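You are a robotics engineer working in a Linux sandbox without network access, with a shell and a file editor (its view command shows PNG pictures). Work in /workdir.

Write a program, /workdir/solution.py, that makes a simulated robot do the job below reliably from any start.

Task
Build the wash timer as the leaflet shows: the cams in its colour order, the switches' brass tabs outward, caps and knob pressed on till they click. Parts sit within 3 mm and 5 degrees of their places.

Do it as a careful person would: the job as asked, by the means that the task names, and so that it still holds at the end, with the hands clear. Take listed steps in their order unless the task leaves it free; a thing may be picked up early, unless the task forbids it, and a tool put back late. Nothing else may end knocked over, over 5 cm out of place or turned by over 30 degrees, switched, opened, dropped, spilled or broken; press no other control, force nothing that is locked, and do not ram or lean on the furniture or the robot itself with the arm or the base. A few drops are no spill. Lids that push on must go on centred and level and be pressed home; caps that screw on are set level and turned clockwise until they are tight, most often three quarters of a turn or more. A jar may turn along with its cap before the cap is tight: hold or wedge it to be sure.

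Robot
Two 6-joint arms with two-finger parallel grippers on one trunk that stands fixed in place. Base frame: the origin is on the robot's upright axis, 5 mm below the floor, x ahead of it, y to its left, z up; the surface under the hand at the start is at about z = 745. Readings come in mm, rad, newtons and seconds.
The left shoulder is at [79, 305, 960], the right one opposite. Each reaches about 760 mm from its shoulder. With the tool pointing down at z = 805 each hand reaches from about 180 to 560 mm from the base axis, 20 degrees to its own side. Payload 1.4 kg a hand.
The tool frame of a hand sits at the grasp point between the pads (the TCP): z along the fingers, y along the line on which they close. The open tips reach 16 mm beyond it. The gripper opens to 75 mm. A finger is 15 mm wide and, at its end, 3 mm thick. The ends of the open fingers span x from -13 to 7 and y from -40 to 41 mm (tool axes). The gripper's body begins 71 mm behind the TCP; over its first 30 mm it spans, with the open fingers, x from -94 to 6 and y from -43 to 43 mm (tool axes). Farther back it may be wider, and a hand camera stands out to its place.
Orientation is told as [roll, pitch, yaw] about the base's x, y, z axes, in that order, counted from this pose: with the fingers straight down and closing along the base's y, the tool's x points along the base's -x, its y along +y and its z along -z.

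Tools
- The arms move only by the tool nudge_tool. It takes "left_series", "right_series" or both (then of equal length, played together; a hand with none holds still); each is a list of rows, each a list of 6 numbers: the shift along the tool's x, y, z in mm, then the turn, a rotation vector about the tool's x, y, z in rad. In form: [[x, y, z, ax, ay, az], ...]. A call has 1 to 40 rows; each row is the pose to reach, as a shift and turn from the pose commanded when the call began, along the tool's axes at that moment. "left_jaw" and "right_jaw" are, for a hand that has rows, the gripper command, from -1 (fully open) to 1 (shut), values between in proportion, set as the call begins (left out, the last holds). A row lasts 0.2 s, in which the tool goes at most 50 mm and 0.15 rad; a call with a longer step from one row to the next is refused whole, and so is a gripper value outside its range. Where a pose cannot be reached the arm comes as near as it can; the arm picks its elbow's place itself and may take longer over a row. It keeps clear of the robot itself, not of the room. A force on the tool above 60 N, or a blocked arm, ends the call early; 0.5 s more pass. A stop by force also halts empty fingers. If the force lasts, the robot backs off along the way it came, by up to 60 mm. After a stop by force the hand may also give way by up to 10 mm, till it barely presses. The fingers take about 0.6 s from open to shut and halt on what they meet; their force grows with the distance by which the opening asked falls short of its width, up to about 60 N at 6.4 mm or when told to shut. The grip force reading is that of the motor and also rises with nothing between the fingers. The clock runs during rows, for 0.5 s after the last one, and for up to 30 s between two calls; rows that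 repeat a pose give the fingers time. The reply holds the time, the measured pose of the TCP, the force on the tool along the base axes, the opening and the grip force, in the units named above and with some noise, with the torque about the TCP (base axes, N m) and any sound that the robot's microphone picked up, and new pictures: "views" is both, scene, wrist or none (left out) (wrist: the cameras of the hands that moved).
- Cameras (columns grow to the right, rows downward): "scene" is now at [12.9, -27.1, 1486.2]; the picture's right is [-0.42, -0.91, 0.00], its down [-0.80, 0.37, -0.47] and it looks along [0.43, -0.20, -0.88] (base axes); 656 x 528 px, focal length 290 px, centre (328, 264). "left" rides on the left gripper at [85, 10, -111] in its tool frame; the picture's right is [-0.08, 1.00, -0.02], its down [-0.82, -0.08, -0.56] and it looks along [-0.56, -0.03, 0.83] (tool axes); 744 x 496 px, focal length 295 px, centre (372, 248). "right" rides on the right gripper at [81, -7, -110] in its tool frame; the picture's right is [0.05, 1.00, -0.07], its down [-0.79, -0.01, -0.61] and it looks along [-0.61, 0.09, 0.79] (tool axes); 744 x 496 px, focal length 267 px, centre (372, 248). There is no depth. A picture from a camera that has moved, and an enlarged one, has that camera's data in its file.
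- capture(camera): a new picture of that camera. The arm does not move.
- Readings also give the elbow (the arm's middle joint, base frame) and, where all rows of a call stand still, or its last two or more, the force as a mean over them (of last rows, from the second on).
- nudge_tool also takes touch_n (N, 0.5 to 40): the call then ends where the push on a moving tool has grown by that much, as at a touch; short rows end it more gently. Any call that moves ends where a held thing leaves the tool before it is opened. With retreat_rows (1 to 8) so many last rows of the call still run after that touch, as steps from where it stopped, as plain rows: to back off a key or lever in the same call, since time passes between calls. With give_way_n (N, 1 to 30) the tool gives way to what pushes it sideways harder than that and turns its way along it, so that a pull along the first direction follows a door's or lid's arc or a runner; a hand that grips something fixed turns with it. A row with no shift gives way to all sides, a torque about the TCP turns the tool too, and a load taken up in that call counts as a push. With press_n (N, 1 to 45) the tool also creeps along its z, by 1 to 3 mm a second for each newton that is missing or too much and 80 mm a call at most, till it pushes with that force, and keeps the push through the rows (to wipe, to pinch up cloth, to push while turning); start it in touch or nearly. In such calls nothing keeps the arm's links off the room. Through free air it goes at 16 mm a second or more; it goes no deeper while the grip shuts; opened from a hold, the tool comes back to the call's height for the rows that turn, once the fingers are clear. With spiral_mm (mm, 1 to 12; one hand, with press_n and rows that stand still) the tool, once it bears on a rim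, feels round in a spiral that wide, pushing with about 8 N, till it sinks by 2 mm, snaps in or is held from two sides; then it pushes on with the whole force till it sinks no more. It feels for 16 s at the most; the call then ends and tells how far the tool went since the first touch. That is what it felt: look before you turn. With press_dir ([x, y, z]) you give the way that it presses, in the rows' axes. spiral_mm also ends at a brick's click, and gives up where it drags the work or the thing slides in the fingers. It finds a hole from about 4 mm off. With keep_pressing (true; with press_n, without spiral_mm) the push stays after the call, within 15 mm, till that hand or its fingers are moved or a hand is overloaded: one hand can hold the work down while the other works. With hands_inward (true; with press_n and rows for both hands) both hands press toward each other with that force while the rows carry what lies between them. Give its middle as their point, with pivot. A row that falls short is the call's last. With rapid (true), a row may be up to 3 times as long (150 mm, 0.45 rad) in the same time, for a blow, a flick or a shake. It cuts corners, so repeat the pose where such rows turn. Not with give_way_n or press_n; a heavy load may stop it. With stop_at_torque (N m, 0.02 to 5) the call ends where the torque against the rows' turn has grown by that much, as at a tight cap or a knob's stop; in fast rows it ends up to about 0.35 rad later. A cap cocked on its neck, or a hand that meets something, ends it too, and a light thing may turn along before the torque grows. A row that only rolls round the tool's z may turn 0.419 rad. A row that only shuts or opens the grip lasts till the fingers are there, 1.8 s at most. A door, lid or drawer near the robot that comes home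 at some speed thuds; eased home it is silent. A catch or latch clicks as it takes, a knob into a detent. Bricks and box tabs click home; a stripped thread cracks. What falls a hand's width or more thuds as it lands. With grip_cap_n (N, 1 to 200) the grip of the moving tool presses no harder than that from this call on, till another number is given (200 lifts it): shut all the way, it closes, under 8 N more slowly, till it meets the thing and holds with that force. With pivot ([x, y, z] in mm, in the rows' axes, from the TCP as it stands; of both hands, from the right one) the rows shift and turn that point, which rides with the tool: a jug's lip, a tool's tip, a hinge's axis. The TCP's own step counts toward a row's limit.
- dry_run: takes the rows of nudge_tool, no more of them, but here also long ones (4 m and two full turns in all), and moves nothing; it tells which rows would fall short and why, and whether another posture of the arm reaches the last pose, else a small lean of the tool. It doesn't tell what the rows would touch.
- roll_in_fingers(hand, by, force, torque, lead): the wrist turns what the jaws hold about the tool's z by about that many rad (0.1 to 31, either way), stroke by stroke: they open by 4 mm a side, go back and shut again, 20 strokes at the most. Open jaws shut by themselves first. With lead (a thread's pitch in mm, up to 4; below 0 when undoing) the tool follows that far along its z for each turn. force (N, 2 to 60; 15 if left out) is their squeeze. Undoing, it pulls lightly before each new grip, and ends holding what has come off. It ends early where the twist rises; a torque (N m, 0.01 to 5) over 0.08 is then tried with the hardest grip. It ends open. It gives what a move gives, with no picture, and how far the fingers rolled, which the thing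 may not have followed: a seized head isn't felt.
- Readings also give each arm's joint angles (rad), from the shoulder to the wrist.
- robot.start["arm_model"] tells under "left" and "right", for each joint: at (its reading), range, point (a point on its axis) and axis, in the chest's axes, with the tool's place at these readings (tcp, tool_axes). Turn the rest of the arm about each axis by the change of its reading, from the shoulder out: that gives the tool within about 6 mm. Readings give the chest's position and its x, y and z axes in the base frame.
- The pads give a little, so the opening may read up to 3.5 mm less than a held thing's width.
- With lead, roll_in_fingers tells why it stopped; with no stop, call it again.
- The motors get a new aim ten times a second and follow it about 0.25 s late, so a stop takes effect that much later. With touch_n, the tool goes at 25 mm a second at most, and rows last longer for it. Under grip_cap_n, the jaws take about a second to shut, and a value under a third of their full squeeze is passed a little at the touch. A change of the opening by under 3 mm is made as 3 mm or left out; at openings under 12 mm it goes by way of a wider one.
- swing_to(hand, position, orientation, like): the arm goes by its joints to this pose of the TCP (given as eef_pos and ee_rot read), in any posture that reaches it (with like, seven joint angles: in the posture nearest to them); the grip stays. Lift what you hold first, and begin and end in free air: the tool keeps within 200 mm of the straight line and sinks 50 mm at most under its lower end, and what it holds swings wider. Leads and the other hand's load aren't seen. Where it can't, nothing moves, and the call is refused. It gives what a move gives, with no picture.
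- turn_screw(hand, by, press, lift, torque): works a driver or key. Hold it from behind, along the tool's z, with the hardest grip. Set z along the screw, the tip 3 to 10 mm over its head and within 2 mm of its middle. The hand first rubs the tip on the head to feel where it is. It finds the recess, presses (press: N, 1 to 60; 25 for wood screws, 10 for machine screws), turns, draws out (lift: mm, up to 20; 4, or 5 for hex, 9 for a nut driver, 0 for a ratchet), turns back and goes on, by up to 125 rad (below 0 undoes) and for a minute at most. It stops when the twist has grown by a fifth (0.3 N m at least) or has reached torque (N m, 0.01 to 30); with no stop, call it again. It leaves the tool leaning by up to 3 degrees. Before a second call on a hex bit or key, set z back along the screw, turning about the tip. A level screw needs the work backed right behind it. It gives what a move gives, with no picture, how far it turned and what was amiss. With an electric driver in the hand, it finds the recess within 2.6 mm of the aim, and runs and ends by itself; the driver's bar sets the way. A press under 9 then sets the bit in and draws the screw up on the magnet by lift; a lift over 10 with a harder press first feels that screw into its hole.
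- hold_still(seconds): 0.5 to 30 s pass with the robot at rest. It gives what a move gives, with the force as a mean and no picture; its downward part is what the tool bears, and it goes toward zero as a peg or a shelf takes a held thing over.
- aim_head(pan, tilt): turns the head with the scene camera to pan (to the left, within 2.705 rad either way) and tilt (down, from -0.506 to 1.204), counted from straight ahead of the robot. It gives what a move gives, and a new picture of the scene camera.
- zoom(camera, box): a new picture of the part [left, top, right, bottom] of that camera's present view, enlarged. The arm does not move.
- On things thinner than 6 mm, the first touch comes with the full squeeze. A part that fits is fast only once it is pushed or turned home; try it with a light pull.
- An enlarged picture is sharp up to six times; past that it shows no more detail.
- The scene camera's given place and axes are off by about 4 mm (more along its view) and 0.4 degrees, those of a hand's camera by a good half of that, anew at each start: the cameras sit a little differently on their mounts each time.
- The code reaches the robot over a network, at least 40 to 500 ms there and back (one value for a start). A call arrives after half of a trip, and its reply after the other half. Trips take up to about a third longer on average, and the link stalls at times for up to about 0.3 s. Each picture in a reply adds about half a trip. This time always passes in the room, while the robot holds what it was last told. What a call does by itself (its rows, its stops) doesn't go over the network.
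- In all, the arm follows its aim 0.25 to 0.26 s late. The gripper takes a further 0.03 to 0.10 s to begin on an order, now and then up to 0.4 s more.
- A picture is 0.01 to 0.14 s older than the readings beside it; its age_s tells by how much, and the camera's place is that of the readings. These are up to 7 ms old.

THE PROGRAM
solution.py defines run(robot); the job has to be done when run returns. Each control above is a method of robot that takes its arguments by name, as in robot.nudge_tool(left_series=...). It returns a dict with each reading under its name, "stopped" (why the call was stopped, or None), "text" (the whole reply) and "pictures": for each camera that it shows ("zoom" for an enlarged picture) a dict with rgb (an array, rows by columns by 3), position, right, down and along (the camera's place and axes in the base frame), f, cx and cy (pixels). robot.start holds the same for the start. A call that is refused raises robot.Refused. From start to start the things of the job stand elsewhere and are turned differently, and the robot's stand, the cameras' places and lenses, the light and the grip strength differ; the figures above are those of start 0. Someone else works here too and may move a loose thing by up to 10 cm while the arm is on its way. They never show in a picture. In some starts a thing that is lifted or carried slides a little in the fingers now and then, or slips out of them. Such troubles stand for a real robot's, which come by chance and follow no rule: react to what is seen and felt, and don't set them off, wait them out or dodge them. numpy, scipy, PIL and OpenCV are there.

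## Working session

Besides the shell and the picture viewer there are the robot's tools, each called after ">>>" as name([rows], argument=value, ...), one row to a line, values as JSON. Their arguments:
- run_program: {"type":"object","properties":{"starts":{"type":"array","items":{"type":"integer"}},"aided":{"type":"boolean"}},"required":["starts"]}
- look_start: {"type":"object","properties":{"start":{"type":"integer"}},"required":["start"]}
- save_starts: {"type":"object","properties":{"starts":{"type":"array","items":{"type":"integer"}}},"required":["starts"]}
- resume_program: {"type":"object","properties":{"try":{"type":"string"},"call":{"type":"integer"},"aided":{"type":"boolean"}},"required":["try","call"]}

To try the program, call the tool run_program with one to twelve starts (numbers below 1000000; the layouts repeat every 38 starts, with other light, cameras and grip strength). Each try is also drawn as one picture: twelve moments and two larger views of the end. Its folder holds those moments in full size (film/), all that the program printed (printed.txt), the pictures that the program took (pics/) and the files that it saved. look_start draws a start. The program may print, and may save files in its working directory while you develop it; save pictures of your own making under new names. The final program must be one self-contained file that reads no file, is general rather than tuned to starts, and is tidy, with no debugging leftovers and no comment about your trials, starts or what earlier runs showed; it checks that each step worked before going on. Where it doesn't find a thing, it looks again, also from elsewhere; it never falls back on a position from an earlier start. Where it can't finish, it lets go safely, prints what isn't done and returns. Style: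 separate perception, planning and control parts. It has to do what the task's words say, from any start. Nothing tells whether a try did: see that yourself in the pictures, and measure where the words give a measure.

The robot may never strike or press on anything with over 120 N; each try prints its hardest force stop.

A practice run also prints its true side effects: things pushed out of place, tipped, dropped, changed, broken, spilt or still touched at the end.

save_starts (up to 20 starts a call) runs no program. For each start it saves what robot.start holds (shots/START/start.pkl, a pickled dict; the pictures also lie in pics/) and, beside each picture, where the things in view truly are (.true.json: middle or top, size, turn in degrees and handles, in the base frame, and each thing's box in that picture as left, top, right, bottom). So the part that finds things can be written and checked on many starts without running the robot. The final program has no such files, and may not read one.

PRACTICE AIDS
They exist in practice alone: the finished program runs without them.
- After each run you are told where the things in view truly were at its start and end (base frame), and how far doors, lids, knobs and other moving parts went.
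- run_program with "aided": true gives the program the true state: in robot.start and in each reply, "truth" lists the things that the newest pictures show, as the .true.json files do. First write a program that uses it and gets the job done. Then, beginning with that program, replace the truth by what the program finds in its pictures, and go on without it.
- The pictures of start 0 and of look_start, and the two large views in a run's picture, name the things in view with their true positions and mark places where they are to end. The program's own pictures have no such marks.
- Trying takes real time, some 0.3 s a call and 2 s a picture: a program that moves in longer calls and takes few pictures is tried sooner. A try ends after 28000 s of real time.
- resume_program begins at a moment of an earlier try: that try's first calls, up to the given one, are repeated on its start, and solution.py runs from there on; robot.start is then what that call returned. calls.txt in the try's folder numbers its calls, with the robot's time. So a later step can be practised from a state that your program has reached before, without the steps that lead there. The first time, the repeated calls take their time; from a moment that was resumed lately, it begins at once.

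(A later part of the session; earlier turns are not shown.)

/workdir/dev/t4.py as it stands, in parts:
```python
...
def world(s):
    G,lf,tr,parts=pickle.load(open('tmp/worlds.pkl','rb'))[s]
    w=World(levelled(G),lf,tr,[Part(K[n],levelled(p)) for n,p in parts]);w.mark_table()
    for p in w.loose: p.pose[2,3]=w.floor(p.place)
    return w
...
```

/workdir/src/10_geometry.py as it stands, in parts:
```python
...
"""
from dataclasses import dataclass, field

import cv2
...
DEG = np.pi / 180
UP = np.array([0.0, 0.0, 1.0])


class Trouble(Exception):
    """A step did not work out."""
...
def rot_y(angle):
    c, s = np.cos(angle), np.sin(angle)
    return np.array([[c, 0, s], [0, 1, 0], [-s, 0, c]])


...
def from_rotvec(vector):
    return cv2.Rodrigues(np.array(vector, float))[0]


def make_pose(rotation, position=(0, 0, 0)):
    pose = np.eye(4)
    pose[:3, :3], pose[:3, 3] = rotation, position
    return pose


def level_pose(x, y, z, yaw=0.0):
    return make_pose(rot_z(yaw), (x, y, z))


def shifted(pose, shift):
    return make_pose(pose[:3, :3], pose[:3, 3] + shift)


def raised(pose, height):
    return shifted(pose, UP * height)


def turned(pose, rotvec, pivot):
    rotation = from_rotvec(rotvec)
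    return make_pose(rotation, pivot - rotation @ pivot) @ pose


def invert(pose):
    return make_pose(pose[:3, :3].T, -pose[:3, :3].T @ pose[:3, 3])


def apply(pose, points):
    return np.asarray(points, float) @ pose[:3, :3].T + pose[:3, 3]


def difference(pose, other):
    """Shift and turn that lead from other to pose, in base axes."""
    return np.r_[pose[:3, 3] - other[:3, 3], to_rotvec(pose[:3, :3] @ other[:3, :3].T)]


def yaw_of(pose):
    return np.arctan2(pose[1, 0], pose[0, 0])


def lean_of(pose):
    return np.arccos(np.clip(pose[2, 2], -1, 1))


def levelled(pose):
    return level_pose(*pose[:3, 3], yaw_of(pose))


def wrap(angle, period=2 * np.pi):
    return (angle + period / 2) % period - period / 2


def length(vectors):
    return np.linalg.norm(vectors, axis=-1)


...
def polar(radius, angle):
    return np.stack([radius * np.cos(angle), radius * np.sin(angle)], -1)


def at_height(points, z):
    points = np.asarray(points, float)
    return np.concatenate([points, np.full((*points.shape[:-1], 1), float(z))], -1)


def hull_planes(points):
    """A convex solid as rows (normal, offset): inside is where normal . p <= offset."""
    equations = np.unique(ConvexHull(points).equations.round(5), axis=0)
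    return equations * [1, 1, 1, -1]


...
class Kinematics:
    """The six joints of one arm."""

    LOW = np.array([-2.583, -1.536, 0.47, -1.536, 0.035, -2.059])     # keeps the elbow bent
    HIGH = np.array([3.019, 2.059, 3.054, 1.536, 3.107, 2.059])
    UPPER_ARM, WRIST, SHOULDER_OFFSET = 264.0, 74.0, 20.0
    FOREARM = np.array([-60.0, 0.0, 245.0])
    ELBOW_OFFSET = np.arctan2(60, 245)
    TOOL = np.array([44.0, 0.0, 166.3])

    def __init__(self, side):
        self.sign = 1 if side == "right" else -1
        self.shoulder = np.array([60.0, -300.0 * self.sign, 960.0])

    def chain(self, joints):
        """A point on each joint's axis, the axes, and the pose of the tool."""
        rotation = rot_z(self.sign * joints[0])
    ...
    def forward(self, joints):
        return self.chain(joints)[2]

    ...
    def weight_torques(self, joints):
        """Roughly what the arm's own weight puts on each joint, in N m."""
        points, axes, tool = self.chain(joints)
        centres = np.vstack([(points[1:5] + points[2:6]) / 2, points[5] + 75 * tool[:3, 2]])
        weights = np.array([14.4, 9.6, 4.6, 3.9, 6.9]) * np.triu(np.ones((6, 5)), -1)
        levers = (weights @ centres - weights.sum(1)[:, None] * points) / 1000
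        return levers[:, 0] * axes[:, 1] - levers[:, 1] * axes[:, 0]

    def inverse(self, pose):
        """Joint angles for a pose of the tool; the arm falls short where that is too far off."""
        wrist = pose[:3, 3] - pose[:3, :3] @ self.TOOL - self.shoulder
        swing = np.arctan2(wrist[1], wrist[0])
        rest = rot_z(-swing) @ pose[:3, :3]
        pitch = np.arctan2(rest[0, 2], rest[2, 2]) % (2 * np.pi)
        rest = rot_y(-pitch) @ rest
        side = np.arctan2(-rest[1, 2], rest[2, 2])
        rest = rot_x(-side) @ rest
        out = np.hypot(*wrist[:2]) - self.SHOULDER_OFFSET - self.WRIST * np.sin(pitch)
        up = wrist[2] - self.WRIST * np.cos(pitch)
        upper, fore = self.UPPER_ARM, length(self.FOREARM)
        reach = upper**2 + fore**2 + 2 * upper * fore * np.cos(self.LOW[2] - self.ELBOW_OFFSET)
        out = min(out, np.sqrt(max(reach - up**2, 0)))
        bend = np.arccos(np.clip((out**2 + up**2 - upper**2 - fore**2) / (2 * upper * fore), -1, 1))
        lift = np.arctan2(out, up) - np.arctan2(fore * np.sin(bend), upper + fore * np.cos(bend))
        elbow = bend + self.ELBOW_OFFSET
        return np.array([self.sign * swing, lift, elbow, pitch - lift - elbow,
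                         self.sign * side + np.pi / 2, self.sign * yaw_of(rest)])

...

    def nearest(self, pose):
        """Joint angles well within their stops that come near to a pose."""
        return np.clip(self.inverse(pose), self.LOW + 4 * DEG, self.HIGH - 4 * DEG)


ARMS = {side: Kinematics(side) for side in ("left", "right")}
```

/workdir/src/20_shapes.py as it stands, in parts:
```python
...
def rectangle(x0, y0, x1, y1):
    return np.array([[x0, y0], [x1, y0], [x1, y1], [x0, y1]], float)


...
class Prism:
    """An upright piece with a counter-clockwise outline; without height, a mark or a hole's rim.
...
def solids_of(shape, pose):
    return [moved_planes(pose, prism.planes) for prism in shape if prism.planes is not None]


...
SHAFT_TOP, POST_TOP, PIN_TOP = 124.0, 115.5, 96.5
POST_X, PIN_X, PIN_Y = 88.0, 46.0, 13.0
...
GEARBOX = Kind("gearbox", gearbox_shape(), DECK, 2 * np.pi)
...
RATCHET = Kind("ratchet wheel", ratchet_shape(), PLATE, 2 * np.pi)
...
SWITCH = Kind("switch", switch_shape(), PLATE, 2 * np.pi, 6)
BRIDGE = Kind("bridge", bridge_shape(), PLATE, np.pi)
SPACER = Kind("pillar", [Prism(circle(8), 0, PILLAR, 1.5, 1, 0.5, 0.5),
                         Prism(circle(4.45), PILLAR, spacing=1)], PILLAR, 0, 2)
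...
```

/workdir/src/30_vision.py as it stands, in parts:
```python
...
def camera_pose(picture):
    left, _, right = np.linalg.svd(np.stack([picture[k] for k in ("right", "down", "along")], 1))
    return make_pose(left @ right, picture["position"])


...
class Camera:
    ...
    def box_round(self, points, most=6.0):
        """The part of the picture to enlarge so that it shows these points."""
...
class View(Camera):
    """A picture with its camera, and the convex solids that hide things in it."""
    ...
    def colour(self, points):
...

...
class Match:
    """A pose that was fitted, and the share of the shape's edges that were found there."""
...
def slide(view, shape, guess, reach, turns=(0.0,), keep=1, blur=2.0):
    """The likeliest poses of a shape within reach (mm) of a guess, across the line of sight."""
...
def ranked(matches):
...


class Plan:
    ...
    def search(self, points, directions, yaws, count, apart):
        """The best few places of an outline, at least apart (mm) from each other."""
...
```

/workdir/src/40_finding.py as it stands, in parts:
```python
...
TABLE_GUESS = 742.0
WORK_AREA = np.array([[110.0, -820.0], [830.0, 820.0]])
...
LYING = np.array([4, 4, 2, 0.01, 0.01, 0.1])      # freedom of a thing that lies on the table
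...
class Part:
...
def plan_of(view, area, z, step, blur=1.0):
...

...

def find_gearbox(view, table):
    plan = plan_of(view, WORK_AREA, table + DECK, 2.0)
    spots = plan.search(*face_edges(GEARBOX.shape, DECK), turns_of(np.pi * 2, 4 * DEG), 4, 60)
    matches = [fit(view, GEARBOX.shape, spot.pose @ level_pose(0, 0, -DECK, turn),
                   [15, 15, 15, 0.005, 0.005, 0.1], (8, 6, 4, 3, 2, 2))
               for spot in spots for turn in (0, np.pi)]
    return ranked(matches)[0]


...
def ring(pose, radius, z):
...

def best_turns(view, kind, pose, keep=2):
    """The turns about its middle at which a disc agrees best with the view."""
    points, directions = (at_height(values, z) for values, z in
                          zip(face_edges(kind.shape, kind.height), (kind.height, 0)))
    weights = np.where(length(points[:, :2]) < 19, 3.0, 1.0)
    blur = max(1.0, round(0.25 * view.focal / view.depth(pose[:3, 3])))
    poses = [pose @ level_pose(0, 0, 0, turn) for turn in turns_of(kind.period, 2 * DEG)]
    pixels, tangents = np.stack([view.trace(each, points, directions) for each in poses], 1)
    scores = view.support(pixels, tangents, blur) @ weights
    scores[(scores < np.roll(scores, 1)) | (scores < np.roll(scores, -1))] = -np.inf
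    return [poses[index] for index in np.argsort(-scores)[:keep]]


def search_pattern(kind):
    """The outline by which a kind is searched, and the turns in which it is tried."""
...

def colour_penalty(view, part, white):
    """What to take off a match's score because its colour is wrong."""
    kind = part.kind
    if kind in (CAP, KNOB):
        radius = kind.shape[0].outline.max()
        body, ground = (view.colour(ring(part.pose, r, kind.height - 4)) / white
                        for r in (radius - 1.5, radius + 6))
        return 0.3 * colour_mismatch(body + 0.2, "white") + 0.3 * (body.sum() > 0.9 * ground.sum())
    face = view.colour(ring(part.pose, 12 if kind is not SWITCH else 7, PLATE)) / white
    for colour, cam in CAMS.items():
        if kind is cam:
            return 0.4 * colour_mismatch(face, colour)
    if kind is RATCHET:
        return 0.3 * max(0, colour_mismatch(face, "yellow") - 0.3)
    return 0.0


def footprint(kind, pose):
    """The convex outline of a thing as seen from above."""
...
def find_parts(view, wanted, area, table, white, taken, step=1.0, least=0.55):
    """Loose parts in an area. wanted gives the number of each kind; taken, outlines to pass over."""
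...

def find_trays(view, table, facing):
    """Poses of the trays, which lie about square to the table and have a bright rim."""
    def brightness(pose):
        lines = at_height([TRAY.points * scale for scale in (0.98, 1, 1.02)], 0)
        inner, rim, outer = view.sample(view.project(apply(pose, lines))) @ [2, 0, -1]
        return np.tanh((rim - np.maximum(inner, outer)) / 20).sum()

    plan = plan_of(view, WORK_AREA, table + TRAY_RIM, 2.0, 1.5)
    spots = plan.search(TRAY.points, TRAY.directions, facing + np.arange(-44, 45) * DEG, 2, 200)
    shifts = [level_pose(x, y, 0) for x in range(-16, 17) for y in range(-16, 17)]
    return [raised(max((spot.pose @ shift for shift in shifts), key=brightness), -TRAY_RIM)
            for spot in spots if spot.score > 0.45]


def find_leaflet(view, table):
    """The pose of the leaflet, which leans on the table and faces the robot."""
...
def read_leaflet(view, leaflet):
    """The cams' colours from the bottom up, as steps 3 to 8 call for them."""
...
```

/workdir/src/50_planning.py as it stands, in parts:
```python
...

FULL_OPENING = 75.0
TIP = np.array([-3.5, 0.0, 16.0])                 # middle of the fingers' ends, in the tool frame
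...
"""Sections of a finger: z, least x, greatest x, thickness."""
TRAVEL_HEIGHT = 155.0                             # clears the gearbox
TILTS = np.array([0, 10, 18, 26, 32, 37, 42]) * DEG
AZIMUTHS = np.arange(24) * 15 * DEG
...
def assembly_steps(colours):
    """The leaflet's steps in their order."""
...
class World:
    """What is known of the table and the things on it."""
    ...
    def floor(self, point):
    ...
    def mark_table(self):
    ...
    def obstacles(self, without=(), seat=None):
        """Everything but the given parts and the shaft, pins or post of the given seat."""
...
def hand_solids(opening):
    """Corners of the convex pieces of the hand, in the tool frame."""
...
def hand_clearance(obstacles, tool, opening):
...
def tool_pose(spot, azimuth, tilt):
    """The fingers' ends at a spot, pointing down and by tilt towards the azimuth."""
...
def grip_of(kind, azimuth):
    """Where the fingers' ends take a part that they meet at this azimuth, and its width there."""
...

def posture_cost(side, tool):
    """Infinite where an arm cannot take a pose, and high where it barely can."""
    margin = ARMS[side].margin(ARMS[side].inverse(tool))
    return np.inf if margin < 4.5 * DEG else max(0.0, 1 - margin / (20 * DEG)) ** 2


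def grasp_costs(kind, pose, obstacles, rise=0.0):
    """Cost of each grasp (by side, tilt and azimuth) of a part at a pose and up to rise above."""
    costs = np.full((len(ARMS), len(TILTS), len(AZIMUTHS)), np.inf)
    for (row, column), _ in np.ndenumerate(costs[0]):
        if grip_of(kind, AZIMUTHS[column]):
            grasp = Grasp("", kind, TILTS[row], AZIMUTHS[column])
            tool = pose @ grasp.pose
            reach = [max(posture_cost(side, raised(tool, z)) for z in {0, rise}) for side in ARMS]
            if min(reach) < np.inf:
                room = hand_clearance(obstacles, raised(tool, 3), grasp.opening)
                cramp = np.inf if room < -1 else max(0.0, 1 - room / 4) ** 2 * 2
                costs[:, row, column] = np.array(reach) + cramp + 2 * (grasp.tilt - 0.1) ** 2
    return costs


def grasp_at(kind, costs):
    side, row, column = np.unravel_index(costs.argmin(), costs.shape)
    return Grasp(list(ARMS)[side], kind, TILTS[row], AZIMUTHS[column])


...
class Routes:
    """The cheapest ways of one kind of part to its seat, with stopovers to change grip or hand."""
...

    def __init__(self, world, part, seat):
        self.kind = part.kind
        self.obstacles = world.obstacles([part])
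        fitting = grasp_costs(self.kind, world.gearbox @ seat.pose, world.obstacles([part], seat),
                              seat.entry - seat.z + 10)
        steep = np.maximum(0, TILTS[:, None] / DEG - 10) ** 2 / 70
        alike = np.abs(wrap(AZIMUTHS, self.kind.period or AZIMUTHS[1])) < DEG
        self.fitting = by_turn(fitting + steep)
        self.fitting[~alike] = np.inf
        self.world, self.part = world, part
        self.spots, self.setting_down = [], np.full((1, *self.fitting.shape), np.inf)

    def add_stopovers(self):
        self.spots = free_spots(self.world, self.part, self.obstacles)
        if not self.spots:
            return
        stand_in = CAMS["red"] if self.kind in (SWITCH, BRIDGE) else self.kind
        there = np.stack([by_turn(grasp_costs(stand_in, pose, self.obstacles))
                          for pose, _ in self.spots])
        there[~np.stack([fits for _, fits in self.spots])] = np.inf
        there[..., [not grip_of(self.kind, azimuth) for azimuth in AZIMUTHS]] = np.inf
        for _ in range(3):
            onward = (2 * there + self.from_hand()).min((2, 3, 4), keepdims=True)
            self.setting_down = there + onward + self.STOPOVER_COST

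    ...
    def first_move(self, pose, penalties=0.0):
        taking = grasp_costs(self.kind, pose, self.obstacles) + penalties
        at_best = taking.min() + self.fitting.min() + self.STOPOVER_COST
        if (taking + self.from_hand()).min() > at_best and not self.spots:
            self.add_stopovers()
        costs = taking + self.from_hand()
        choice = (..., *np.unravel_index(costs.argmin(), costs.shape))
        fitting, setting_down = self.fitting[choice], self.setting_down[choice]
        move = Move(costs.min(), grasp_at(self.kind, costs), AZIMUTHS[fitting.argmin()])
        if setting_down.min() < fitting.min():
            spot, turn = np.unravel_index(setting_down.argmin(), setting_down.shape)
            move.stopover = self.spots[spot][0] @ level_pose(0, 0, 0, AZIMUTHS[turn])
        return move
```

```bash
cd /workdir && cat > src/45_arm_model.py <<'E'


# ==================================================================================================
# PERCEPTION: where the hands truly are
# ==================================================================================================

class ArmModel:
    """An arm with the errors of its joints' zeros, its sag, its place and its camera's mount."""

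    SPREADS = np.r_[[0.05] * 6, 0, 0.0015, 0.005, 0.007, 0.007, 0, [10] * 3, [3] * 3, [0.005] * 3]
    SCATTER = np.array([0.5, 0.5, 0.6, 0.0025, 0.0025, 0.002])

    def __init__(self, ideal, mount, errors=0.0):
        self.ideal, self.given_mount = ideal, mount
        self.zeros, self.sag, self.shift, mount_shift, mount_turn = np.split(
            errors * self.SPREADS, [6, 12, 15, 18])
        self.mount = make_pose(from_rotvec(mount_turn) @ mount[:3, :3], mount[:3, 3] + mount_shift)

    def tool(self, joints):
        bent = joints + self.zeros + self.sag * self.ideal.weight_torques(joints)
        return shifted(self.ideal.forward(bent), self.shift)

    def jacobian(self, joints, point):
        return self.ideal.jacobian(joints + self.zeros, point)

    def joints(self, tool):
        """Joint angles within their stops that bring the tool to a pose, or near to it."""
        joints = self.ideal.clipped(self.ideal.inverse(shifted(tool, -self.shift))) - self.zeros
        return self.ideal.clipped(joints - self.sag * self.ideal.weight_torques(joints))

    def margin(self, tool):
        """How far the joints stay from their stops, and the elbow from straight, at a pose."""
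        joints = self.ideal.inverse(shifted(tool, -self.shift))
        return min(self.ideal.margin(joints), self.ideal.margin(joints - self.zeros),
                   joints[2] - self.ideal.LEAST_ELBOW)

    def fitted_to(self, sightings):
        """The model that explains pairs of joint angles and camera poses, and what is left over."""
        def misses(errors):
            model = ArmModel(self.ideal, self.given_mount, errors)
            return np.r_[np.ravel([difference(model.tool(joints), camera @ invert(model.mount))
                                   / self.SCATTER for joints, camera in sightings]), errors]

        best = least_squares(misses, np.zeros(len(self.SPREADS)))
        best = least_squares(misses, best.x, loss="soft_l1", f_scale=2.0)
        return ArmModel(self.ideal, self.given_mount, best.x), np.abs(best.fun).max()
E
cat > src/60_control.py <<'E'


# ==================================================================================================
# CONTROL: moving the arms
# ==================================================================================================

class Link:
    """The robot, its latest readings and what it has heard."""

    def __init__(self, robot):
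        self.robot, self.reading, self.clicks = robot, robot.start, 0

    def act(self, name, **arguments):
        try:
            self.reading = getattr(self.robot, name)(**arguments)
        except self.robot.Refused as refusal:
            raise Trouble(f"{name} was refused: {refusal}") from refusal
        self.clicks += "click" in self.reading["text"].lower()
        return self.reading

    def picture(self, camera, box=None):
        if box is None:
            return self.robot.capture(camera=camera)["pictures"][camera]
        return self.robot.zoom(camera=camera, box=[float(edge) for edge in box])["pictures"]["zoom"]


def eased(count):
    """Shares of a way that begins and ends slowly."""
    return (1 - np.cos(np.pi * np.arange(1, count + 1) / count)) / 2


class Arm:
    """One arm, commanded joint by joint so that the friction of each can be made up for."""

    STIFFNESS = np.array([80, 80, 80, 10, 10, 10]) * 1000.0           # N mm per rad
    SLACK = np.array([0.22, 0.08, 0.05, 0.12, 0.13, 0.1]) * DEG       # between motor and link
    LEADS = np.array([[-0.67, -1.6, -1.75, -0.95, -0.8, -0.8],        # command less joint angle,
                      [0.67, 1.6, 0.65, 0.95, 0.8, 0.8]]) * DEG       # turning down and up
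    LAGS = np.array([0, 0, 0, 0.4, 0.4, 0.4])                         # in rows
    FINEST = 0.04 * DEG
    ROWS = 40

    def __init__(self, link, side):
        self.link, self.side, self.ideal = link, side, Kinematics(side)
        picture = link.robot.start["pictures"].get(side) or link.picture(side)
        self.lens = picture["f"], (picture["cx"], picture["cy"]), np.shape(picture["rgb"])[1::-1]
        self.model = ArmModel(self.ideal, invert(self.read_pose) @ camera_pose(picture))
        self.command, self.command_known = self.ideal.inverse(self.read_pose), False
        self.leads = self.LEADS.copy()

    def read(self, name):
        return self.link.reading[f"{self.side}_{name}"]

    @property
    def read_pose(self):
        rotation = Rotation.from_euler("xyz", self.read("ee_rot")).as_matrix()
        return make_pose(rotation @ rot_y(np.pi), self.read("eef_pos"))

    @property
    def joints(self):
        motors = self.ideal.inverse(self.read_pose, least_elbow=0.25)
        return motors - self.SLACK * np.clip((self.command - motors) / (0.25 * DEG), -1, 1)

    @property
    def tool(self):
        return self.model.tool(self.joints)

    @property
    def camera(self):
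        return Camera(self.tool @ self.model.mount, *self.lens)

    @property
    def opening(self):
        return self.read("gripper_width")

    def play(self, commands, opening=None):
        """Sends joint commands as rows of tool poses."""
        rows = [self.command]
        for command in commands:
            step = difference(self.ideal.forward(command), self.ideal.forward(rows[-1]))
            count = 1 + int(max(length(step[:3]) / 46, length(step[3:]) / 0.14))
            rows += list(np.linspace(rows[-1], command, count + 1)[1:])
        for first in range(1, len(rows), self.ROWS):
            batch = rows[first:first + self.ROWS]
            back = invert(self.ideal.forward(self.command))
            steps = [back @ self.ideal.forward(joints) for joints in batch]
            order = {f"{self.side}_series": [difference(step, np.eye(4)).tolist() for step in steps]}
            if opening is not None:
                order[f"{self.side}_jaw"] = float(np.clip(1 - 2 * opening / FULL_OPENING, -1, 1))
            stopped = self.link.act("nudge_tool", **order)["stopped"]
            self.command = batch[-1]
            if stopped:
                self.command, self.command_known = self.ideal.inverse(self.read_pose), False
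                raise Trouble(f"the {self.side} arm was stopped: {stopped}")

    def lead(self, ways):
        """How far the commands lie ahead of joints that turn down (-1), rest (0) or turn up (1)."""
        return self.leads.mean(0) + ways * (self.leads[1] - self.leads[0]) / 2

    def follow(self, path, opening=None, free=True, rest=2):
        """Leads the joints along a path. In free air, it learns their friction on the way."""
        here, ways = self.joints, np.zeros(6)
        commands = [here + self.lead(ways)]
        for joints, ahead in zip(path, [*path[1:], path[-1]]):
            turning = np.abs(joints - here) > self.FINEST
            ways = np.where(turning, np.sign(joints - here), ways)
            here = np.where(turning, joints, here)
            commands.append(here + self.lead(ways) + self.LAGS * (ahead - joints))
        before = self.joints  # DEV
        self.play(commands + commands[-1:] * rest, opening)
        NOTE("follow", side=self.side, before=before, goal=here, after=self.joints, ways=ways, lead=self.lead(ways), free=free, rows=len(path))  # DEV
        if free:
            learning = np.stack([ways < 0, ways > 0])
            self.leads += 0.6 * learning * (here - self.joints)
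            self.leads = np.clip(self.leads, self.LEADS - 0.8 * DEG, self.LEADS + 0.8 * DEG)

    def line(self, start, end, speed):
        """Joint angles along a straight line between two poses, at a speed in mm/s."""
        way = difference(end, start)
        count = 1 + int(max(length(way[:3]), 250 * length(way[3:])) / speed / 0.2)
        shares = eased(count) if speed > 50 else np.arange(1, count + 1) / count
        return [self.model.joints(shifted(turned(start, way[3:] * share, start[:3, 3]),
                                          way[:3] * share)) for share in shares]

    def move(self, tool, speed=60, **options):
        self.follow(self.line(self.tool, tool, speed), **options)

    def settle(self, tool, tolerance):
        """Goes on correcting until the tool is within tolerance of a pose."""
        for _ in range(4):
            miss = difference(tool, self.tool)
            if max(length(miss[:3]), 80 * length(miss[3:])) < tolerance:
                return
            self.move(tool)

    def travel(self, tool, height, opening=None):
        """Goes straight up to a height, across, and straight down to a pose."""
        def lifted(pose):
            return raised(pose, max(0.0, height - pose[2, 3]))

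        if not self.command_known:
            self.move(lifted(self.tool), free=False)
            self.fix_command()
        start, end = (self.model.joints(lifted(pose)) for pose in (self.tool, tool))
        count = 1 + int(np.abs(end - start) @ [12, 8, 8, 4, 6, 8])
        across = [lifted(self.model.tool(start + (end - start) * share)) for share in eased(count)]
        self.follow(self.line(self.tool, lifted(self.tool), 90)
                    + [self.model.joints(pose) for pose in across]
                    + self.line(lifted(tool), tool, 90), opening)

    def fix_command(self):
        """Rows count from the last command, which is not told; a swing on the spot sets it."""
        joints = self.ideal.clipped(self.joints, 5 * DEG)
        pose = self.ideal.forward(joints)
        angles = Rotation.from_matrix(pose[:3, :3] @ rot_y(np.pi)).as_euler("xyz")
        self.link.act("swing_to", hand=self.side, position=pose[:3, 3].tolist(),
                      orientation=angles.tolist(), like=np.insert(joints, 2, 0).tolist())
        self.command, self.command_known = joints, True

    def grip(self, opening):
        """Works the fingers while the joints rest."""
        self.play([self.joints + self.lead(0)] * 4, opening)

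    def push(self, joints, point, force):
        """Strains against what holds the joints at these angles, with a force at a tool point."""
        strain = force @ self.model.jacobian(joints, point)[:3] / self.STIFFNESS
        command = joints + strain + self.lead(np.clip(strain / DEG, -1, 1))
        count = 2 + int(np.abs(command - self.command).max() / DEG)
        self.play([*np.linspace(self.command, command, count), command])

    def park(self, height, bearing=1.6):
        """Moves aside, out of the head camera's view."""
        bearing = -self.ideal.sign * bearing
        spot = self.ideal.shoulder + [*polar(260, bearing), 10]
        self.travel(tool_pose(spot, bearing, 0), height)
E
python3 - <<'E'
s=open('src/10_geometry.py').read()
s=s.replace('''    LOW = np.array([-2.583, -1.536, 0.47, -1.536, 0.035, -2.059])     # keeps the elbow bent
''','''    LOW = np.array([-2.583, -1.536, 0.035, -1.536, 0.035, -2.059])
''').replace('''    ELBOW_OFFSET = np.arctan2(60, 245)
''','''    ELBOW_OFFSET, LEAST_ELBOW = np.arctan2(60, 245), 0.47
''').replace("def inverse(self, pose):","def inverse(self, pose, least_elbow=LEAST_ELBOW):").replace("np.cos(self.LOW[2] - self.ELBOW_OFFSET)","np.cos(least_elbow - self.ELBOW_OFFSET)")
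a=s.index("    def nearest(self, pose)")
s=s[:a]+'''    def clipped(self, joints, margin=2.5 * DEG):
        return np.clip(joints, self.LOW + margin, self.HIGH - margin)
'''
open('src/10_geometry.py','w').write(s)
s=open('src/50_planning.py').read()
s=s.replace('''def posture_cost(side, tool):''','''def posture_cost(model, tool):''').replace("margin = ARMS[side].margin(ARMS[side].inverse(tool))","margin = model.margin(tool)").replace("margin < 4.5 * DEG","margin < 4 * DEG")
s=s.replace("def grasp_costs(kind, pose, obstacles, rise=0.0):","def grasp_costs(models, kind, pose, obstacles, rise=0.0):").replace("np.full((len(ARMS), len(TILTS)","np.full((len(SIDES), len(TILTS)")
s=s.replace("reach = [max(posture_cost(side, raised(tool, z)) for z in {0, rise}) for side in ARMS]","reach = [max(posture_cost(each, raised(tool, z)) for z in {0, rise}) for each in models]")
s=s.replace("list(ARMS)[side]","SIDES[side]").replace('FULL_OPENING = 75.0','SIDES = ("left", "right")\nFULL_OPENING = 75.0')
s=s.replace("def __init__(self, world, part, seat):\n        self.kind = part.kind","def __init__(self, models, world, part, seat):\n        self.models, self.kind = models, part.kind")
s=s.replace('''grasp_costs(self.kind, world.gearbox @ seat.pose, world.obstacles([part], seat),
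                              seat.entry - seat.z + 10)''','''grasp_costs(models, self.kind, world.gearbox @ seat.pose,
                              world.obstacles([part], seat), seat.entry - seat.z + 10)''')
s=s.replace("grasp_costs(stand_in,","grasp_costs(self.models, stand_in,").replace("taking = grasp_costs(self.kind,","taking = grasp_costs(self.models, self.kind,")
s=s.replace("TRAVEL_HEIGHT = 155.0 ","TRAVEL_HEIGHT = 175.0 ")
open('src/50_planning.py','w').write(s)
E
grep -n "ARMS" src/*.py
```

```text
src/50_planning.py:225:    left, right = (np.abs(length(grid - arm.shoulder[:2]) - 360) for arm in ARMS.values())
```

```bash
cd /workdir && python3 - <<'E'
s=open('src/10_geometry.py').read()
s=s.replace('UP = np.array([0.0, 0.0, 1.0])\n','''UP = np.array([0.0, 0.0, 1.0])
SIDES = ("left", "right")
SHOULDERS = {"left": np.array([60.0, 300.0, 960.0]), "right": np.array([60.0, -300.0, 960.0])}
''').replace("self.shoulder = np.array([60.0, -300.0 * self.sign, 960.0])","self.shoulder = SHOULDERS[side]")
s=s.replace("from dataclasses import dataclass, field\n","from collections import Counter\nfrom dataclasses import dataclass, field\nfrom itertools import product\n")
open('src/10_geometry.py','w').write(s)
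s=open('src/50_planning.py').read()
s=s.replace('SIDES = ("left", "right")\n','').replace("length(grid - arm.shoulder[:2]) - 360) for arm in ARMS.values())","length(grid - SHOULDERS[side][:2]) - 360) for side in SIDES)")
s+='''

def widest_opening(obstacles, tool, width):
    """How far to open the fingers round a part without meeting its neighbours."""
    return max((min(width + more, FULL_OPENING) for more in (16, 12, 8)),
               key=lambda opening: min(3, hand_clearance(obstacles, raised(tool, 3), opening)))


def viewing_poses(model, world, count):
    """Poses from which a hand's camera sees the gearbox, as unlike each other as can be."""
    middle, obstacles = apply(world.gearbox, [0, 0, 60]), world.obstacles()
    poses = []
    for azimuth, tilt, height, across, down in product(
            AZIMUTHS, (-0.2, 0.15, 0.5), (170, 215), (-0.45, 0, 0.45), (-0.5, -0.2)):
        tool = tool_pose([0, 0, world.table + height], azimuth, tilt)
        camera = tool @ model.mount
        ray = camera[:3, :3] @ [across, down, 1]
        tool = shifted(tool, middle - camera[:3, 3] - ray * (middle[2] - camera[2, 3]) / ray[2])
        if model.margin(tool) > 8 * DEG and hand_clearance(obstacles, tool, FULL_OPENING) > 19:
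            poses.append(tool)
    if len(poses) < count:
        return []
    joints = np.array([model.joints(pose) for pose in poses]) * [2, 1, 1, 1, 1.5, 0.6]
    chosen = [length(joints - joints.mean(0)).argmin()]
    while len(chosen) < count:
        chosen.append(length(joints[:, None] - joints[chosen]).min(1).argmax())
    return [poses[index] for index in chosen[:1] + sorted(chosen[1:], key=lambda k: joints[k, 5])]
'''
open('src/50_planning.py','w').write(s)
s=open('src/20_shapes.py').read()
s+='''

def assembly_shape(seats):
    """The gearbox with the parts on it; of these only counts what they hide."""
    return GEARBOX.shape + [Prism(footprint(seat.kind, seat.pose), seat.z,
                                  seat.z + seat.kind.height + 0.5, top=0) for seat in seats]
'''
open('src/20_shapes.py','w').write(s)
s=open('src/40_finding.py').read()
s=s.replace("def find_gearbox(view, table):","def find_gearbox(view, table, shape=GEARBOX.shape):").replace("fit(view, GEARBOX.shape, spot.pose","fit(view, shape, spot.pose")
a=s.index("def settle(");b=s.index("def colour_penalty")
s=s[:a]+'''def narrowing(view, pose, start):
    """Reaches in pixels for a fit whose guess may be off by start (mm)."""
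    reach = max(4.0, start * view.focal / view.depth(pose[:3, 3]))
    return [*np.geomspace(reach, 2, 2 + int(np.log2(reach / 2) * 1.3)), 2]


def settle(view, kind, pose, freedom):
    """Fits a part whose middle is known to a millimetre or two."""
    reaches = narrowing(view, pose, 2)
    if kind is SWITCH:
        guesses = [pose, pose @ level_pose(0, 0, 0, np.pi)]
    elif kind.period > np.pi:
        pose = fit(view, kind.shape, best_turns(view, kind, pose, 1)[0], freedom, reaches).pose
        guesses = best_turns(view, kind, pose, 3 if kind is RATCHET else 1)
    else:
        guesses = [pose]
    return ranked(fit(view, kind.shape, guess, freedom, reaches) for guess in guesses)[0]


'''+s[b:]
s=s.replace("def best_turns(view, kind, pose, keep=2):","def best_turns(view, kind, pose, keep):")
a=s.index("def find_trays")
s=s[:a]+'''def find_near(view, part, reach):
    """A lying part within reach of where it is thought to be."""
    kind, matches = part.kind, [Match(part.pose, 0.0)]
    half = length(footprint(kind, np.eye(4))).max() + reach + 3
    area = part.place[:2] + np.array([[-half], [half]])
    plan = plan_of(view, area, part.place[2] + kind.height, 0.7, 1.3)
    points, directions, turns = search_pattern(kind)
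    turns = yaw_of(part.pose) + np.array([turn for turn in wrap(np.array(turns), np.pi)
                                          if abs(turn) < 0.1 + reach / 50])
    for spot in plan.search(points, directions, turns, 4, 4):
        if length(spot.pose[:2, 3] - part.place[:2]) < reach:
            matches.append(settle(view, kind, raised(spot.pose, -kind.height),
                                  [5, 5, 5, 0.01, 0.01, 0.1]))
    return ranked(matches)[0]


'''+s[a:]
open('src/40_finding.py','w').write(s)
E
cat > src/47_looking.py <<'E'


# ==================================================================================================
# PERCEPTION: looking with the head and with the hands
# ==================================================================================================

def surroundings(kind, pose, margin):
    """Corners of a box round a thing."""
    outline = footprint(kind, np.eye(4))
    box = rectangle(*(outline.min(0) - margin), *(outline.max(0) + margin))
    top = max(prism.z1 for prism in kind.shape)
    return apply(pose, np.vstack([at_height(box, 0), at_height(box, top)]))


class HeadEye:
    """What the head camera tells."""

    ZOOM = 4

    def __init__(self, link):
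        self.link = link

    def view(self):
        """One sharp view of the table, pieced together from enlarged pictures."""
        wide = self.link.picture("scene")
        rgb = np.asarray(wide["rgb"], np.float32)
        height, width = (extent // self.ZOOM for extent in rgb.shape[:2])
        top = height // 6

        def tile(x, y):
            picture = self.link.picture("scene", (x, y, x + width, y + height))
            sharp = cv2.resize(np.float32(picture["rgb"]), (self.ZOOM * width, self.ZOOM * height))
            small = cv2.resize(sharp, (width, height), interpolation=cv2.INTER_AREA)
            gain = np.median((rgb[y:y + height, x:x + width] + 1) / (small + 1), (0, 1))
            return np.clip(sharp * gain, 0, 255).astype(np.uint8)

        mosaic = np.vstack([np.hstack([tile(column * width, top + row * height)
                                       for column in range(self.ZOOM)]) for row in range(3)])
        return View(dict(wide, rgb=mosaic, f=wide["f"] * self.ZOOM, cx=wide["cx"] * self.ZOOM,
                         cy=(wide["cy"] - top) * self.ZOOM))

    def gearbox_unmoved(self, world):
        wide = View(self.link.picture("scene"))
        box = wide.box_round(surroundings(GEARBOX, world.gearbox, 10), self.ZOOM)
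        match = fit(View(self.link.picture("scene", box)), assembly_shape(world.fitted),
                    world.gearbox, LYING)
        NOTE("unmoved", True, score=match.score, d=difference(match.pose, world.gearbox))  # DEV
        return match.score > 0.5 and length(difference(match.pose, world.gearbox)[:2]) < 2


class HandEye:
    """What the camera of one hand tells."""

    def __init__(self, arm):
        self.arm = arm

    def view(self, points, blockers=(), zoom=5.0):
        arm, camera = self.arm, self.arm.camera
        picture = arm.link.picture(arm.side, camera.box_round(points, zoom))
        hand = [hull_planes(piece) for piece in apply(arm.tool, hand_solids(arm.opening))]
        return View(picture, camera.pose, [*hand, *blockers])

    def own_place(self, gearbox):
        """The camera's pose, told from how the gearbox looks from here."""
        view = self.view(surroundings(GEARBOX, gearbox, 45))
        blur = round(2 * view.focal / view.depth(gearbox[:3, 3]), 1)
        match = ranked(fit(view, GEARBOX.shape, guess, [20, 20, 20, 0.1, 0.1, 0.1],
                           narrowing(view, guess, 7))
                       for guess in slide(view, GEARBOX.shape, gearbox, 60, (-0.08, 0, 0.08), 3, blur))[0]
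        match = fit(view, GEARBOX.shape, match.pose, [20, 20, 20, 0.1, 0.1, 0.1])
        SHOW("own", view, GEARBOX.shape, match)  # DEV
        return Match(gearbox @ invert(match.pose) @ view.pose, match.score)

    def gearbox(self, guess, seats, held, reach):
        """The gearbox within reach of a guess, with these seats filled and that part in the hand."""
        blockers = solids_of(held.kind.shape, self.arm.tool @ held.pose) if held else []
        view, shape = self.view(surroundings(GEARBOX, guess, reach), blockers), assembly_shape(seats)
        guesses = [guess] + (slide(view, shape, guess, reach) if reach > 3 else [])
        match = ranked(fit(view, shape, each, [5, 5, 5, 0.005, 0.005, 0.05], narrowing(view, each, 3))
                       for each in guesses)[0]
        SHOW("gearbox", view, shape, match, guess=guess, seats=len(seats))  # DEV
        if match.score < 0.55:
            raise Trouble("the gearbox is not where it was")
        return match.pose

    def lying(self, part, reach):
        """The pose of a part on the table."""
        view = self.view(surroundings(part.kind, part.pose, reach + 3))
        match = find_near(view, part, reach)
        SHOW("lying", view, part.kind.shape, match, guess=part.pose, kind=part.kind.name)  # DEV
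        if match.score < 0.5:
            raise Trouble(f"the {part.kind.name} is not where it was")
        return match.pose

    def held(self, kind, guess):
        """The pose of a part between the fingers, in the tool frame."""
        tool = self.arm.tool
        pose = tool @ guess
        view = self.view(surroundings(kind, pose, 6))
        blur = round(0.5 * view.focal / view.depth(pose[:3, 3]), 1)
        match = ranked(fit(view, kind.shape, each, [3, 2, 3, 0.02, 0.1, 0.06],
                           narrowing(view, pose, 1.5), tool[:3, :3])
                       for each in [pose, *slide(view, kind.shape, pose, 6, blur=blur)])[0]
        SHOW("held", view, kind.shape, match, guess=pose, kind=kind.name, tool=tool, opening=self.arm.opening)  # DEV
        if match.score < 0.4:
            raise Trouble(f"the {kind.name} does not sit in the fingers as it should")
        return invert(tool) @ match.pose
E
cat > src/70_skills.py <<'E'


# ==================================================================================================
# CONTROL: what a hand does with the parts
# ==================================================================================================

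@dataclass
class Held:
    part: Part
    grasp: Grasp
    pose: np.ndarray                              # of the part, in the tool frame

    @property
    def kind(self):
        return self.part.kind


class Hand:
    """An arm with its camera, and the part that it holds."""

    HOVER = 6.0
    SEARCH = [(0, 0), (0, 0), *polar(1.1, np.arange(4) * np.pi / 2),
              *polar(1.9, (np.arange(6) + 0.5) * np.pi / 3)]

    def __init__(self, link, side):
        self.arm = Arm(link, side)
        self.eye = HandEye(self.arm)
        self.held = None

    def travel(self, world, tool, opening=None):
        hang = 34 if self.held and self.held.kind is SPACER else 0
        self.arm.travel(tool, world.table + TRAVEL_HEIGHT + hang, opening)

    def calibrate(self, world):
        """Learns the arm's errors from views of the gearbox. Tells whether these agree."""
        arm, sightings = self.arm, []
        for pose in viewing_poses(arm.model, world, 9):
            self.travel(world, pose, FULL_OPENING)
            camera = self.eye.own_place(world.gearbox)
            if camera.score > 0.65:
                sightings.append((arm.joints, camera.pose))
                if len(sightings) in (1, 3):
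                    arm.model, _ = arm.model.fitted_to(sightings)
        if len(sightings) < 6:
            return False
        arm.model, worst = arm.model.fitted_to(sightings)
        NOTE("calibrated", True, n=len(sightings), worst=worst, zeros=arm.model.zeros / DEG, shift=arm.model.shift, mount=(arm.model.mount - arm.model.given_mount)[:3, 3])  # DEV
        NOTE("sightings", side=arm.side, sightings=sightings, mount=arm.model.given_mount)  # DEV
        return worst < 10

    def take(self, world, part, grasp):
        """Picks a part up. Tells whether it lay as planned; if not, it only corrects the part."""
        arm, kind = self.arm, part.kind
        opening = widest_opening(world.obstacles([part]), part.pose @ grasp.pose, grasp.width)
        tips = grip_of(kind, grasp.azimuth)[0][2]
        self.travel(world, raised(part.pose @ grasp.pose, 66 - tips / 2), opening)
        seen = self.eye.lying(part, 22)
        NOTE("seen", True, d=difference(seen, part.pose) / [1, 1, 1, DEG, DEG, DEG])  # DEV
        if abs(difference(seen, part.pose)[5]) > 8 * DEG:
            part.pose = level_pose(*part.place, yaw_of(seen))
            return False
        above = kind.height - tips + 8
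        arm.follow(arm.line(arm.tool, raised(seen @ grasp.pose, 56 - tips / 2), 60)
                   + arm.line(raised(seen @ grasp.pose, 56 - tips / 2),
                              raised(seen @ grasp.pose, above), 45))
        first = seen  # DEV
        seen = self.eye.lying(Part(kind, seen), 6)
        NOTE("seen2", True, d=difference(seen, first) / [1, 1, 1, DEG, DEG, DEG], miss=difference(raised(seen @ grasp.pose, above), arm.tool) / [1, 1, 1, DEG, DEG, DEG])  # DEV
        arm.settle(raised(seen @ grasp.pose, above - 2), 3.5)
        arm.move(raised(seen @ grasp.pose, 0 if tips else -2.5), 20, free=False)
        NOTE("down", True, miss=difference(seen @ grasp.pose, arm.tool) / [1, 1, 1, DEG, DEG, DEG])  # DEV
        arm.grip(0)
        if not grasp.width - 8 < arm.opening < grasp.width + 2:
            raise Trouble(f"the fingers missed the {kind.name}")
        pose = invert(arm.tool) @ seen
        self.held = Held(part, grasp, shifted(pose, [0, -pose[1, 3], 0]))
        arm.move(raised(arm.tool, 25), 45)
        self.look_at_held()
        NOTE("taken", True, w=arm.opening, d=difference(self.held.pose, invert(grasp.pose)) / [1, 1, 1, DEG, DEG, DEG])  # DEV
        return True

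    def look_at_held(self):
        if self.arm.opening < self.held.grasp.width - 8:
            raise Trouble(f"the {self.held.kind.name} has slipped out")
        self.held.pose = self.eye.held(self.held.kind, self.held.pose)

    def let_go(self):
        self.arm.grip(self.held.grasp.opening)
        self.held = None
        self.arm.move(raised(self.arm.tool, 30), 30)

    def set_down(self, world, spot):
        arm, held = self.arm, self.held
        self.travel(world, raised(spot, 30) @ invert(held.pose))
        self.look_at_held()
        arm.move(raised(spot, -6) @ invert(held.pose), 25, free=False)
        pose = arm.tool @ held.pose
        NOTE("set", True, d=difference(pose, spot) / [1, 1, 1, DEG, DEG, DEG])  # DEV
        held.part.pose = level_pose(*pose[:2, 3], spot[2, 3], yaw_of(pose))
        self.let_go()

    def aim(self, world, gearbox, entry):
        """Trims the wrist until lowering the shoulder alone brings the part to the entry.

        Gives the gearbox's pose and the joint angles at the entry.
        """
        arm, held = self.arm, self.held
        for tolerance in (0.35, 0.4, 0.5, 0.6, 0.7, np.inf):
            gearbox = self.eye.gearbox(gearbox, world.fitted, held, 3)
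            miss = difference(gearbox @ entry, arm.tool @ held.pose)
            jacobian = arm.model.jacobian(arm.joints, held.pose[:3, 3])[[0, 1, 2, 5]]
            step = np.zeros(6)
            step[[1, 3, 4, 5]] = np.linalg.solve(jacobian[:, [1, 3, 4, 5]], miss[[0, 1, 2, 5]])
            trim = step * [0, 0, 0, 1, 1, 1]
            NOTE("aim", True, miss=miss / [1, 1, 1, DEG, DEG, DEG], left=jacobian @ trim / [1, 1, 1, DEG], trim=trim[3:] / DEG)  # DEV
            arm_of_turn = POST_X / 2 if held.kind is BRIDGE else PIN_Y
            if length(jacobian @ trim * [1, 1, 0, arm_of_turn]) < tolerance:
                return gearbox, arm.joints + step * [0, 1, 0, 0, 0, 0]
            arm.follow([arm.joints + trim])

    def thread(self, world, gearbox, seat, turn):
        """Brings the hovering part onto its shaft, pins or post. Gives the gearbox's pose."""
        arm, held = self.arm, self.held
        for x, y in self.SEARCH:
            gearbox, touch = self.aim(world, gearbox, level_pose(seat.x + x, y, seat.entry, turn))
            hover = arm.joints
            per_mm = np.eye(6)[1] / -arm.model.jacobian(touch, held.pose[:3, 3])[2, 1]
            for depth in (6, 10):
                arm.follow(np.linspace(arm.joints, arm.joints + (touch + per_mm * depth - arm.joints) * np.eye(6)[1], 5)[1:], free=False, rest=1)
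                sunk = seat.entry - (invert(gearbox) @ arm.tool @ held.pose)[2, 3]
                NOTE("tap", True, depth=depth, at=difference(invert(gearbox) @ arm.tool @ held.pose, level_pose(seat.x, 0, seat.entry, turn)) / [1, 1, 1, DEG, DEG, DEG])  # DEV
                if sunk > 3:
                    break
            self.look_at_held()
            gearbox = self.eye.gearbox(gearbox, world.fitted, held, 3)
            at = difference(invert(gearbox) @ arm.tool @ held.pose, level_pose(seat.x, 0, seat.entry, turn))
            NOTE("tapped", True, kind=held.kind.name, at=at / [1, 1, 1, DEG, DEG, DEG])  # DEV
            if at[2] < -2 and length(at[:2]) < 2.5:
                return gearbox
            arm.follow([arm.joints - per_mm * (self.HOVER - at[2])])
        raise Trouble(f"the {held.kind.name} does not go on")

    def fit(self, world, seat, turn):
        """Puts the held part on its seat and lets go."""
        arm, held, gearbox = self.arm, self.held, world.gearbox

        def tool_at(height):
            return gearbox @ level_pose(seat.x, 0, height, turn) @ invert(held.pose)

        self.travel(world, tool_at(SHAFT_TOP + 32))
        self.look_at_held()
        gearbox = self.eye.gearbox(gearbox, world.fitted, held, 15)
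        NOTE("gearbox", True, d=difference(gearbox, world.gearbox) / [1, 1, 1, DEG, DEG, DEG])  # DEV
        world.gearbox = level_pose(*gearbox[:2, 3], world.table, yaw_of(gearbox))
        arm.follow(arm.line(arm.tool, tool_at(SHAFT_TOP + 20), 45)
                   + arm.line(tool_at(SHAFT_TOP + 20), tool_at(seat.entry + self.HOVER), 30))
        gearbox = self.thread(world, gearbox, seat, turn)
        if seat.clicks:
            self.press(world, gearbox, seat)
        else:
            height = (invert(gearbox) @ arm.tool @ held.pose)[2, 3]
            arm.follow(arm.line(tool_at(height), tool_at(seat.z - 1), 25), free=False)
        self.look_at_held()  # DEV
        gearbox = self.eye.gearbox(gearbox, world.fitted, held, 3)  # DEV
        NOTE("lowered", True, at=difference(invert(gearbox) @ arm.tool @ held.pose, level_pose(seat.x, 0, seat.z, turn)) / [1, 1, 1, DEG, DEG, DEG])  # DEV
        self.let_go()

    def press(self, world, gearbox, seat):
        arm, held = self.arm, self.held
        clicks = arm.link.clicks
        for force in (6, 12, 18, 26, 34, 42):
            tool = raised(arm.tool, -2) if force == 6 else tool
            arm.push(arm.model.joints(tool), held.pose[:3, 3], -UP * force)
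            NOTE("press", True, f=force, at=difference(invert(gearbox) @ arm.tool @ held.pose, seat.pose)[:3], lean=lean_of(arm.tool @ held.pose) / DEG, F=np.array(arm.read("contact_force")), clicks=arm.link.clicks)  # DEV
            if arm.link.clicks > clicks:
                break
        arm.push(arm.joints, held.pose[:3, 3], np.zeros(3))
E
cat > src/80_job.py <<'E'


# ==================================================================================================
# THE JOB
# ==================================================================================================

class Job:
    def __init__(self, robot):
        self.link = Link(robot)
        self.head = HeadEye(self.link)
        self.hands = {side: Hand(self.link, side) for side in SIDES}
        self.world, self.steps = None, []
        self.busy = set(SIDES)                    # the arms that are not parked

    @property
    def models(self):
        return [hand.arm.model for hand in self.hands.values()]

    def clear_table(self, but=None):
        """Parks the arms, but for one that is to work next."""
        for side in sorted(self.busy - {but}):
            table = self.world.table if self.world else TABLE_GUESS + 40
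            self.hands[side].arm.park(table + TRAVEL_HEIGHT)
        self.busy = {but} - {None}
        return self.hands.get(but)

    def survey(self):
        self.clear_table()
        view = self.head.view()
        fitted = self.world.fitted if self.world else []
        gearbox = find_gearbox(view, self.world.table if self.world else TABLE_GUESS, assembly_shape(fitted))
        if self.world is None:
            leaflet = find_leaflet(view, gearbox.pose[2, 3])
            self.steps = assembly_steps(read_leaflet(view, leaflet.pose))
            trays = find_trays(view, gearbox.pose[2, 3], yaw_of(leaflet.pose) + np.pi / 2)
            self.world = World(levelled(gearbox.pose), leaflet.pose, trays)
        world = self.world
        world.gearbox = level_pose(*gearbox.pose[:2, 3], world.table, yaw_of(gearbox.pose))
        wanted = Counter(seat.kind for seat in self.steps[len(fitted):])
        world.loose = find_parts(view, wanted, WORK_AREA, world.table,
                                 view.colour(ring(world.gearbox, 125, 0)), [footprint(GEARBOX, world.gearbox)])
        for part in world.loose:
            part.pose = level_pose(*part.place[:2], world.floor(part.place), yaw_of(part.pose))
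        if world.known_table is None:
            world.mark_table()
        NOTE("survey", True, g=gearbox.score, n=len(world.loose), of=sum(wanted.values()))  # DEV

    def calibrate(self):
        for side in SIDES:
            for _ in range(3):
                agreed = self.clear_table(side).calibrate(self.world)
                self.clear_table()
                if not self.head.gearbox_unmoved(self.world):
                    self.survey()
                elif agreed:
                    break

    def place(self, seat):
        world = self.world
        for _ in range(7):
            parts = [part for part in world.loose if part.kind is seat.kind]
            moves = {part: Routes(self.models, world, part, seat).first_move(part.pose) for part in parts}
            part = min(moves, key=lambda part: moves[part].cost)
            move = moves[part]
            NOTE("move", True, kind=seat.kind.name, side=move.grasp.side, tilt=move.grasp.tilt / DEG, cost=move.cost, stop=move.stopover is not None)  # DEV
            if move.cost == np.inf:
                raise Trouble(f"the {seat.kind.name} is out of reach")
            hand = self.clear_table(move.grasp.side)
            try:
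                if not hand.take(world, part, move.grasp):
                    continue
                if move.stopover is not None:
                    hand.set_down(world, move.stopover)
                    continue
                hand.fit(world, seat, move.turn)
                world.loose.remove(part)
                world.fitted.append(seat)
                return
            except Trouble as trouble:
                NOTE("trouble", True, what=str(trouble))  # DEV
                if hand.held and hand.arm.opening > 5:
                    raise
                hand.held = None
                hand.arm.grip(move.grasp.opening)
                self.survey()
        raise Trouble("too many tries")

    def build(self):
        self.survey()
        self.calibrate()
        for seat in self.steps[:DEV_STEPS]:
            self.place(seat)
        self.clear_table()


def run(robot):
    Job(robot).build()
E
cat > dev/hook.py <<'E'


# ---- dev only
import pickle as _pickle, time as _time, traceback as _tb
np.set_printoptions(precision=2, suppress=True, linewidth=200)
_LOG=[];_N=[0,0];_T0=_time.time();_TXT=[];_LAST={}
def _fmt(v):
    if isinstance(v,np.ndarray): return '['+' '.join('%.1f'%x if abs(x)>=10 else '%.2f'%x for x in v.ravel())+']'
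    return '%.2f'%v if isinstance(v,(float,np.floating)) else str(v)
def NOTE(tag,say=False,**k):
    _LOG.append(dict(tag=tag,n=_N[0],**{('count' if a=='n' else a):b for a,b in k.items()}))
    if say:
        _TXT.append('%d %s '%(_N[0],tag)+' '.join(f'{a}={_fmt(b)}' for a,b in k.items()))
        if tag in('trouble',): print(_TXT[-1][:110])
def SHOW(tag,view,shape,match,**k):
    NOTE('show',what=tag,pic=_N[1],cam=view.pose,f=view.focal,c=view.centre,blockers=[np.float32(b) for b in view.blockers],pose=match.pose,score=match.score,**k)
    _TXT.append('%d   (%s pic %d score %.2f)'%(_N[0],tag,_N[1],match.score))
class _Proxy:
    def __init__(s,r): s._r=r;s.start=r.start;s.Refused=r.Refused
    def __getattr__(s,name):
        def f(**k):
            _N[0]+=1;r=getattr(s._r,name)(**k);_N[1]+=len(r.get('pictures') or {})
            e={a:b for a,b in r.items() if a not in('pictures','text')};e['pictures']={c:{a:b for a,b in p.items() if a!='rgb'} for c,p in (r.get('pictures') or {}).items()}
            if 'time' in r: _LAST.update(r)
            _LOG.append(dict(tag='call',n=_N[0],name=name,args={a:b for a,b in k.items() if 'series' not in a},reply=e,wall=_time.time()-_T0))
            odd=[l for l in r.get('text','').split('\n') if not l.startswith(('time','left','right','chest','head','taken'))]
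            if odd and name not in('zoom','capture'): _TXT.append('%d TEXT %s'%(_N[0],' | '.join(odd)[:300]))
            return r
        return f
_run=run
def run(robot):
    try: _run(_Proxy(robot))
    except BaseException: print(_tb.format_exc()[-700:])
    finally:
        print('calls',_N,'wall %.0f cpu %.0f sim %s'%(_time.time()-_T0,_time.process_time(),_LAST.get('time')))
        _pickle.dump(_LOG,open('log.pkl','wb'));open('notes.txt','w').write('\n'.join(_TXT)+'\n')
E
cat > dev/build.sh <<'E'
#!/bin/bash
# dev/build.sh [final] | dev/build.sh 'python lines appended'
cd /workdir
if [ "$1" = final ]; then cat src/*.py | grep -v '# DEV$' > solution.py
else (cat src/*.py; echo "DEV_STEPS=99"; echo -e "$1"; cat dev/hook.py) > solution.py; fi
python3 -c "import solution" && wc -l solution.py
E
chmod +x dev/build.sh; dev/build.sh "DEV_STEPS=3"
```

```text
1827 solution.py
```

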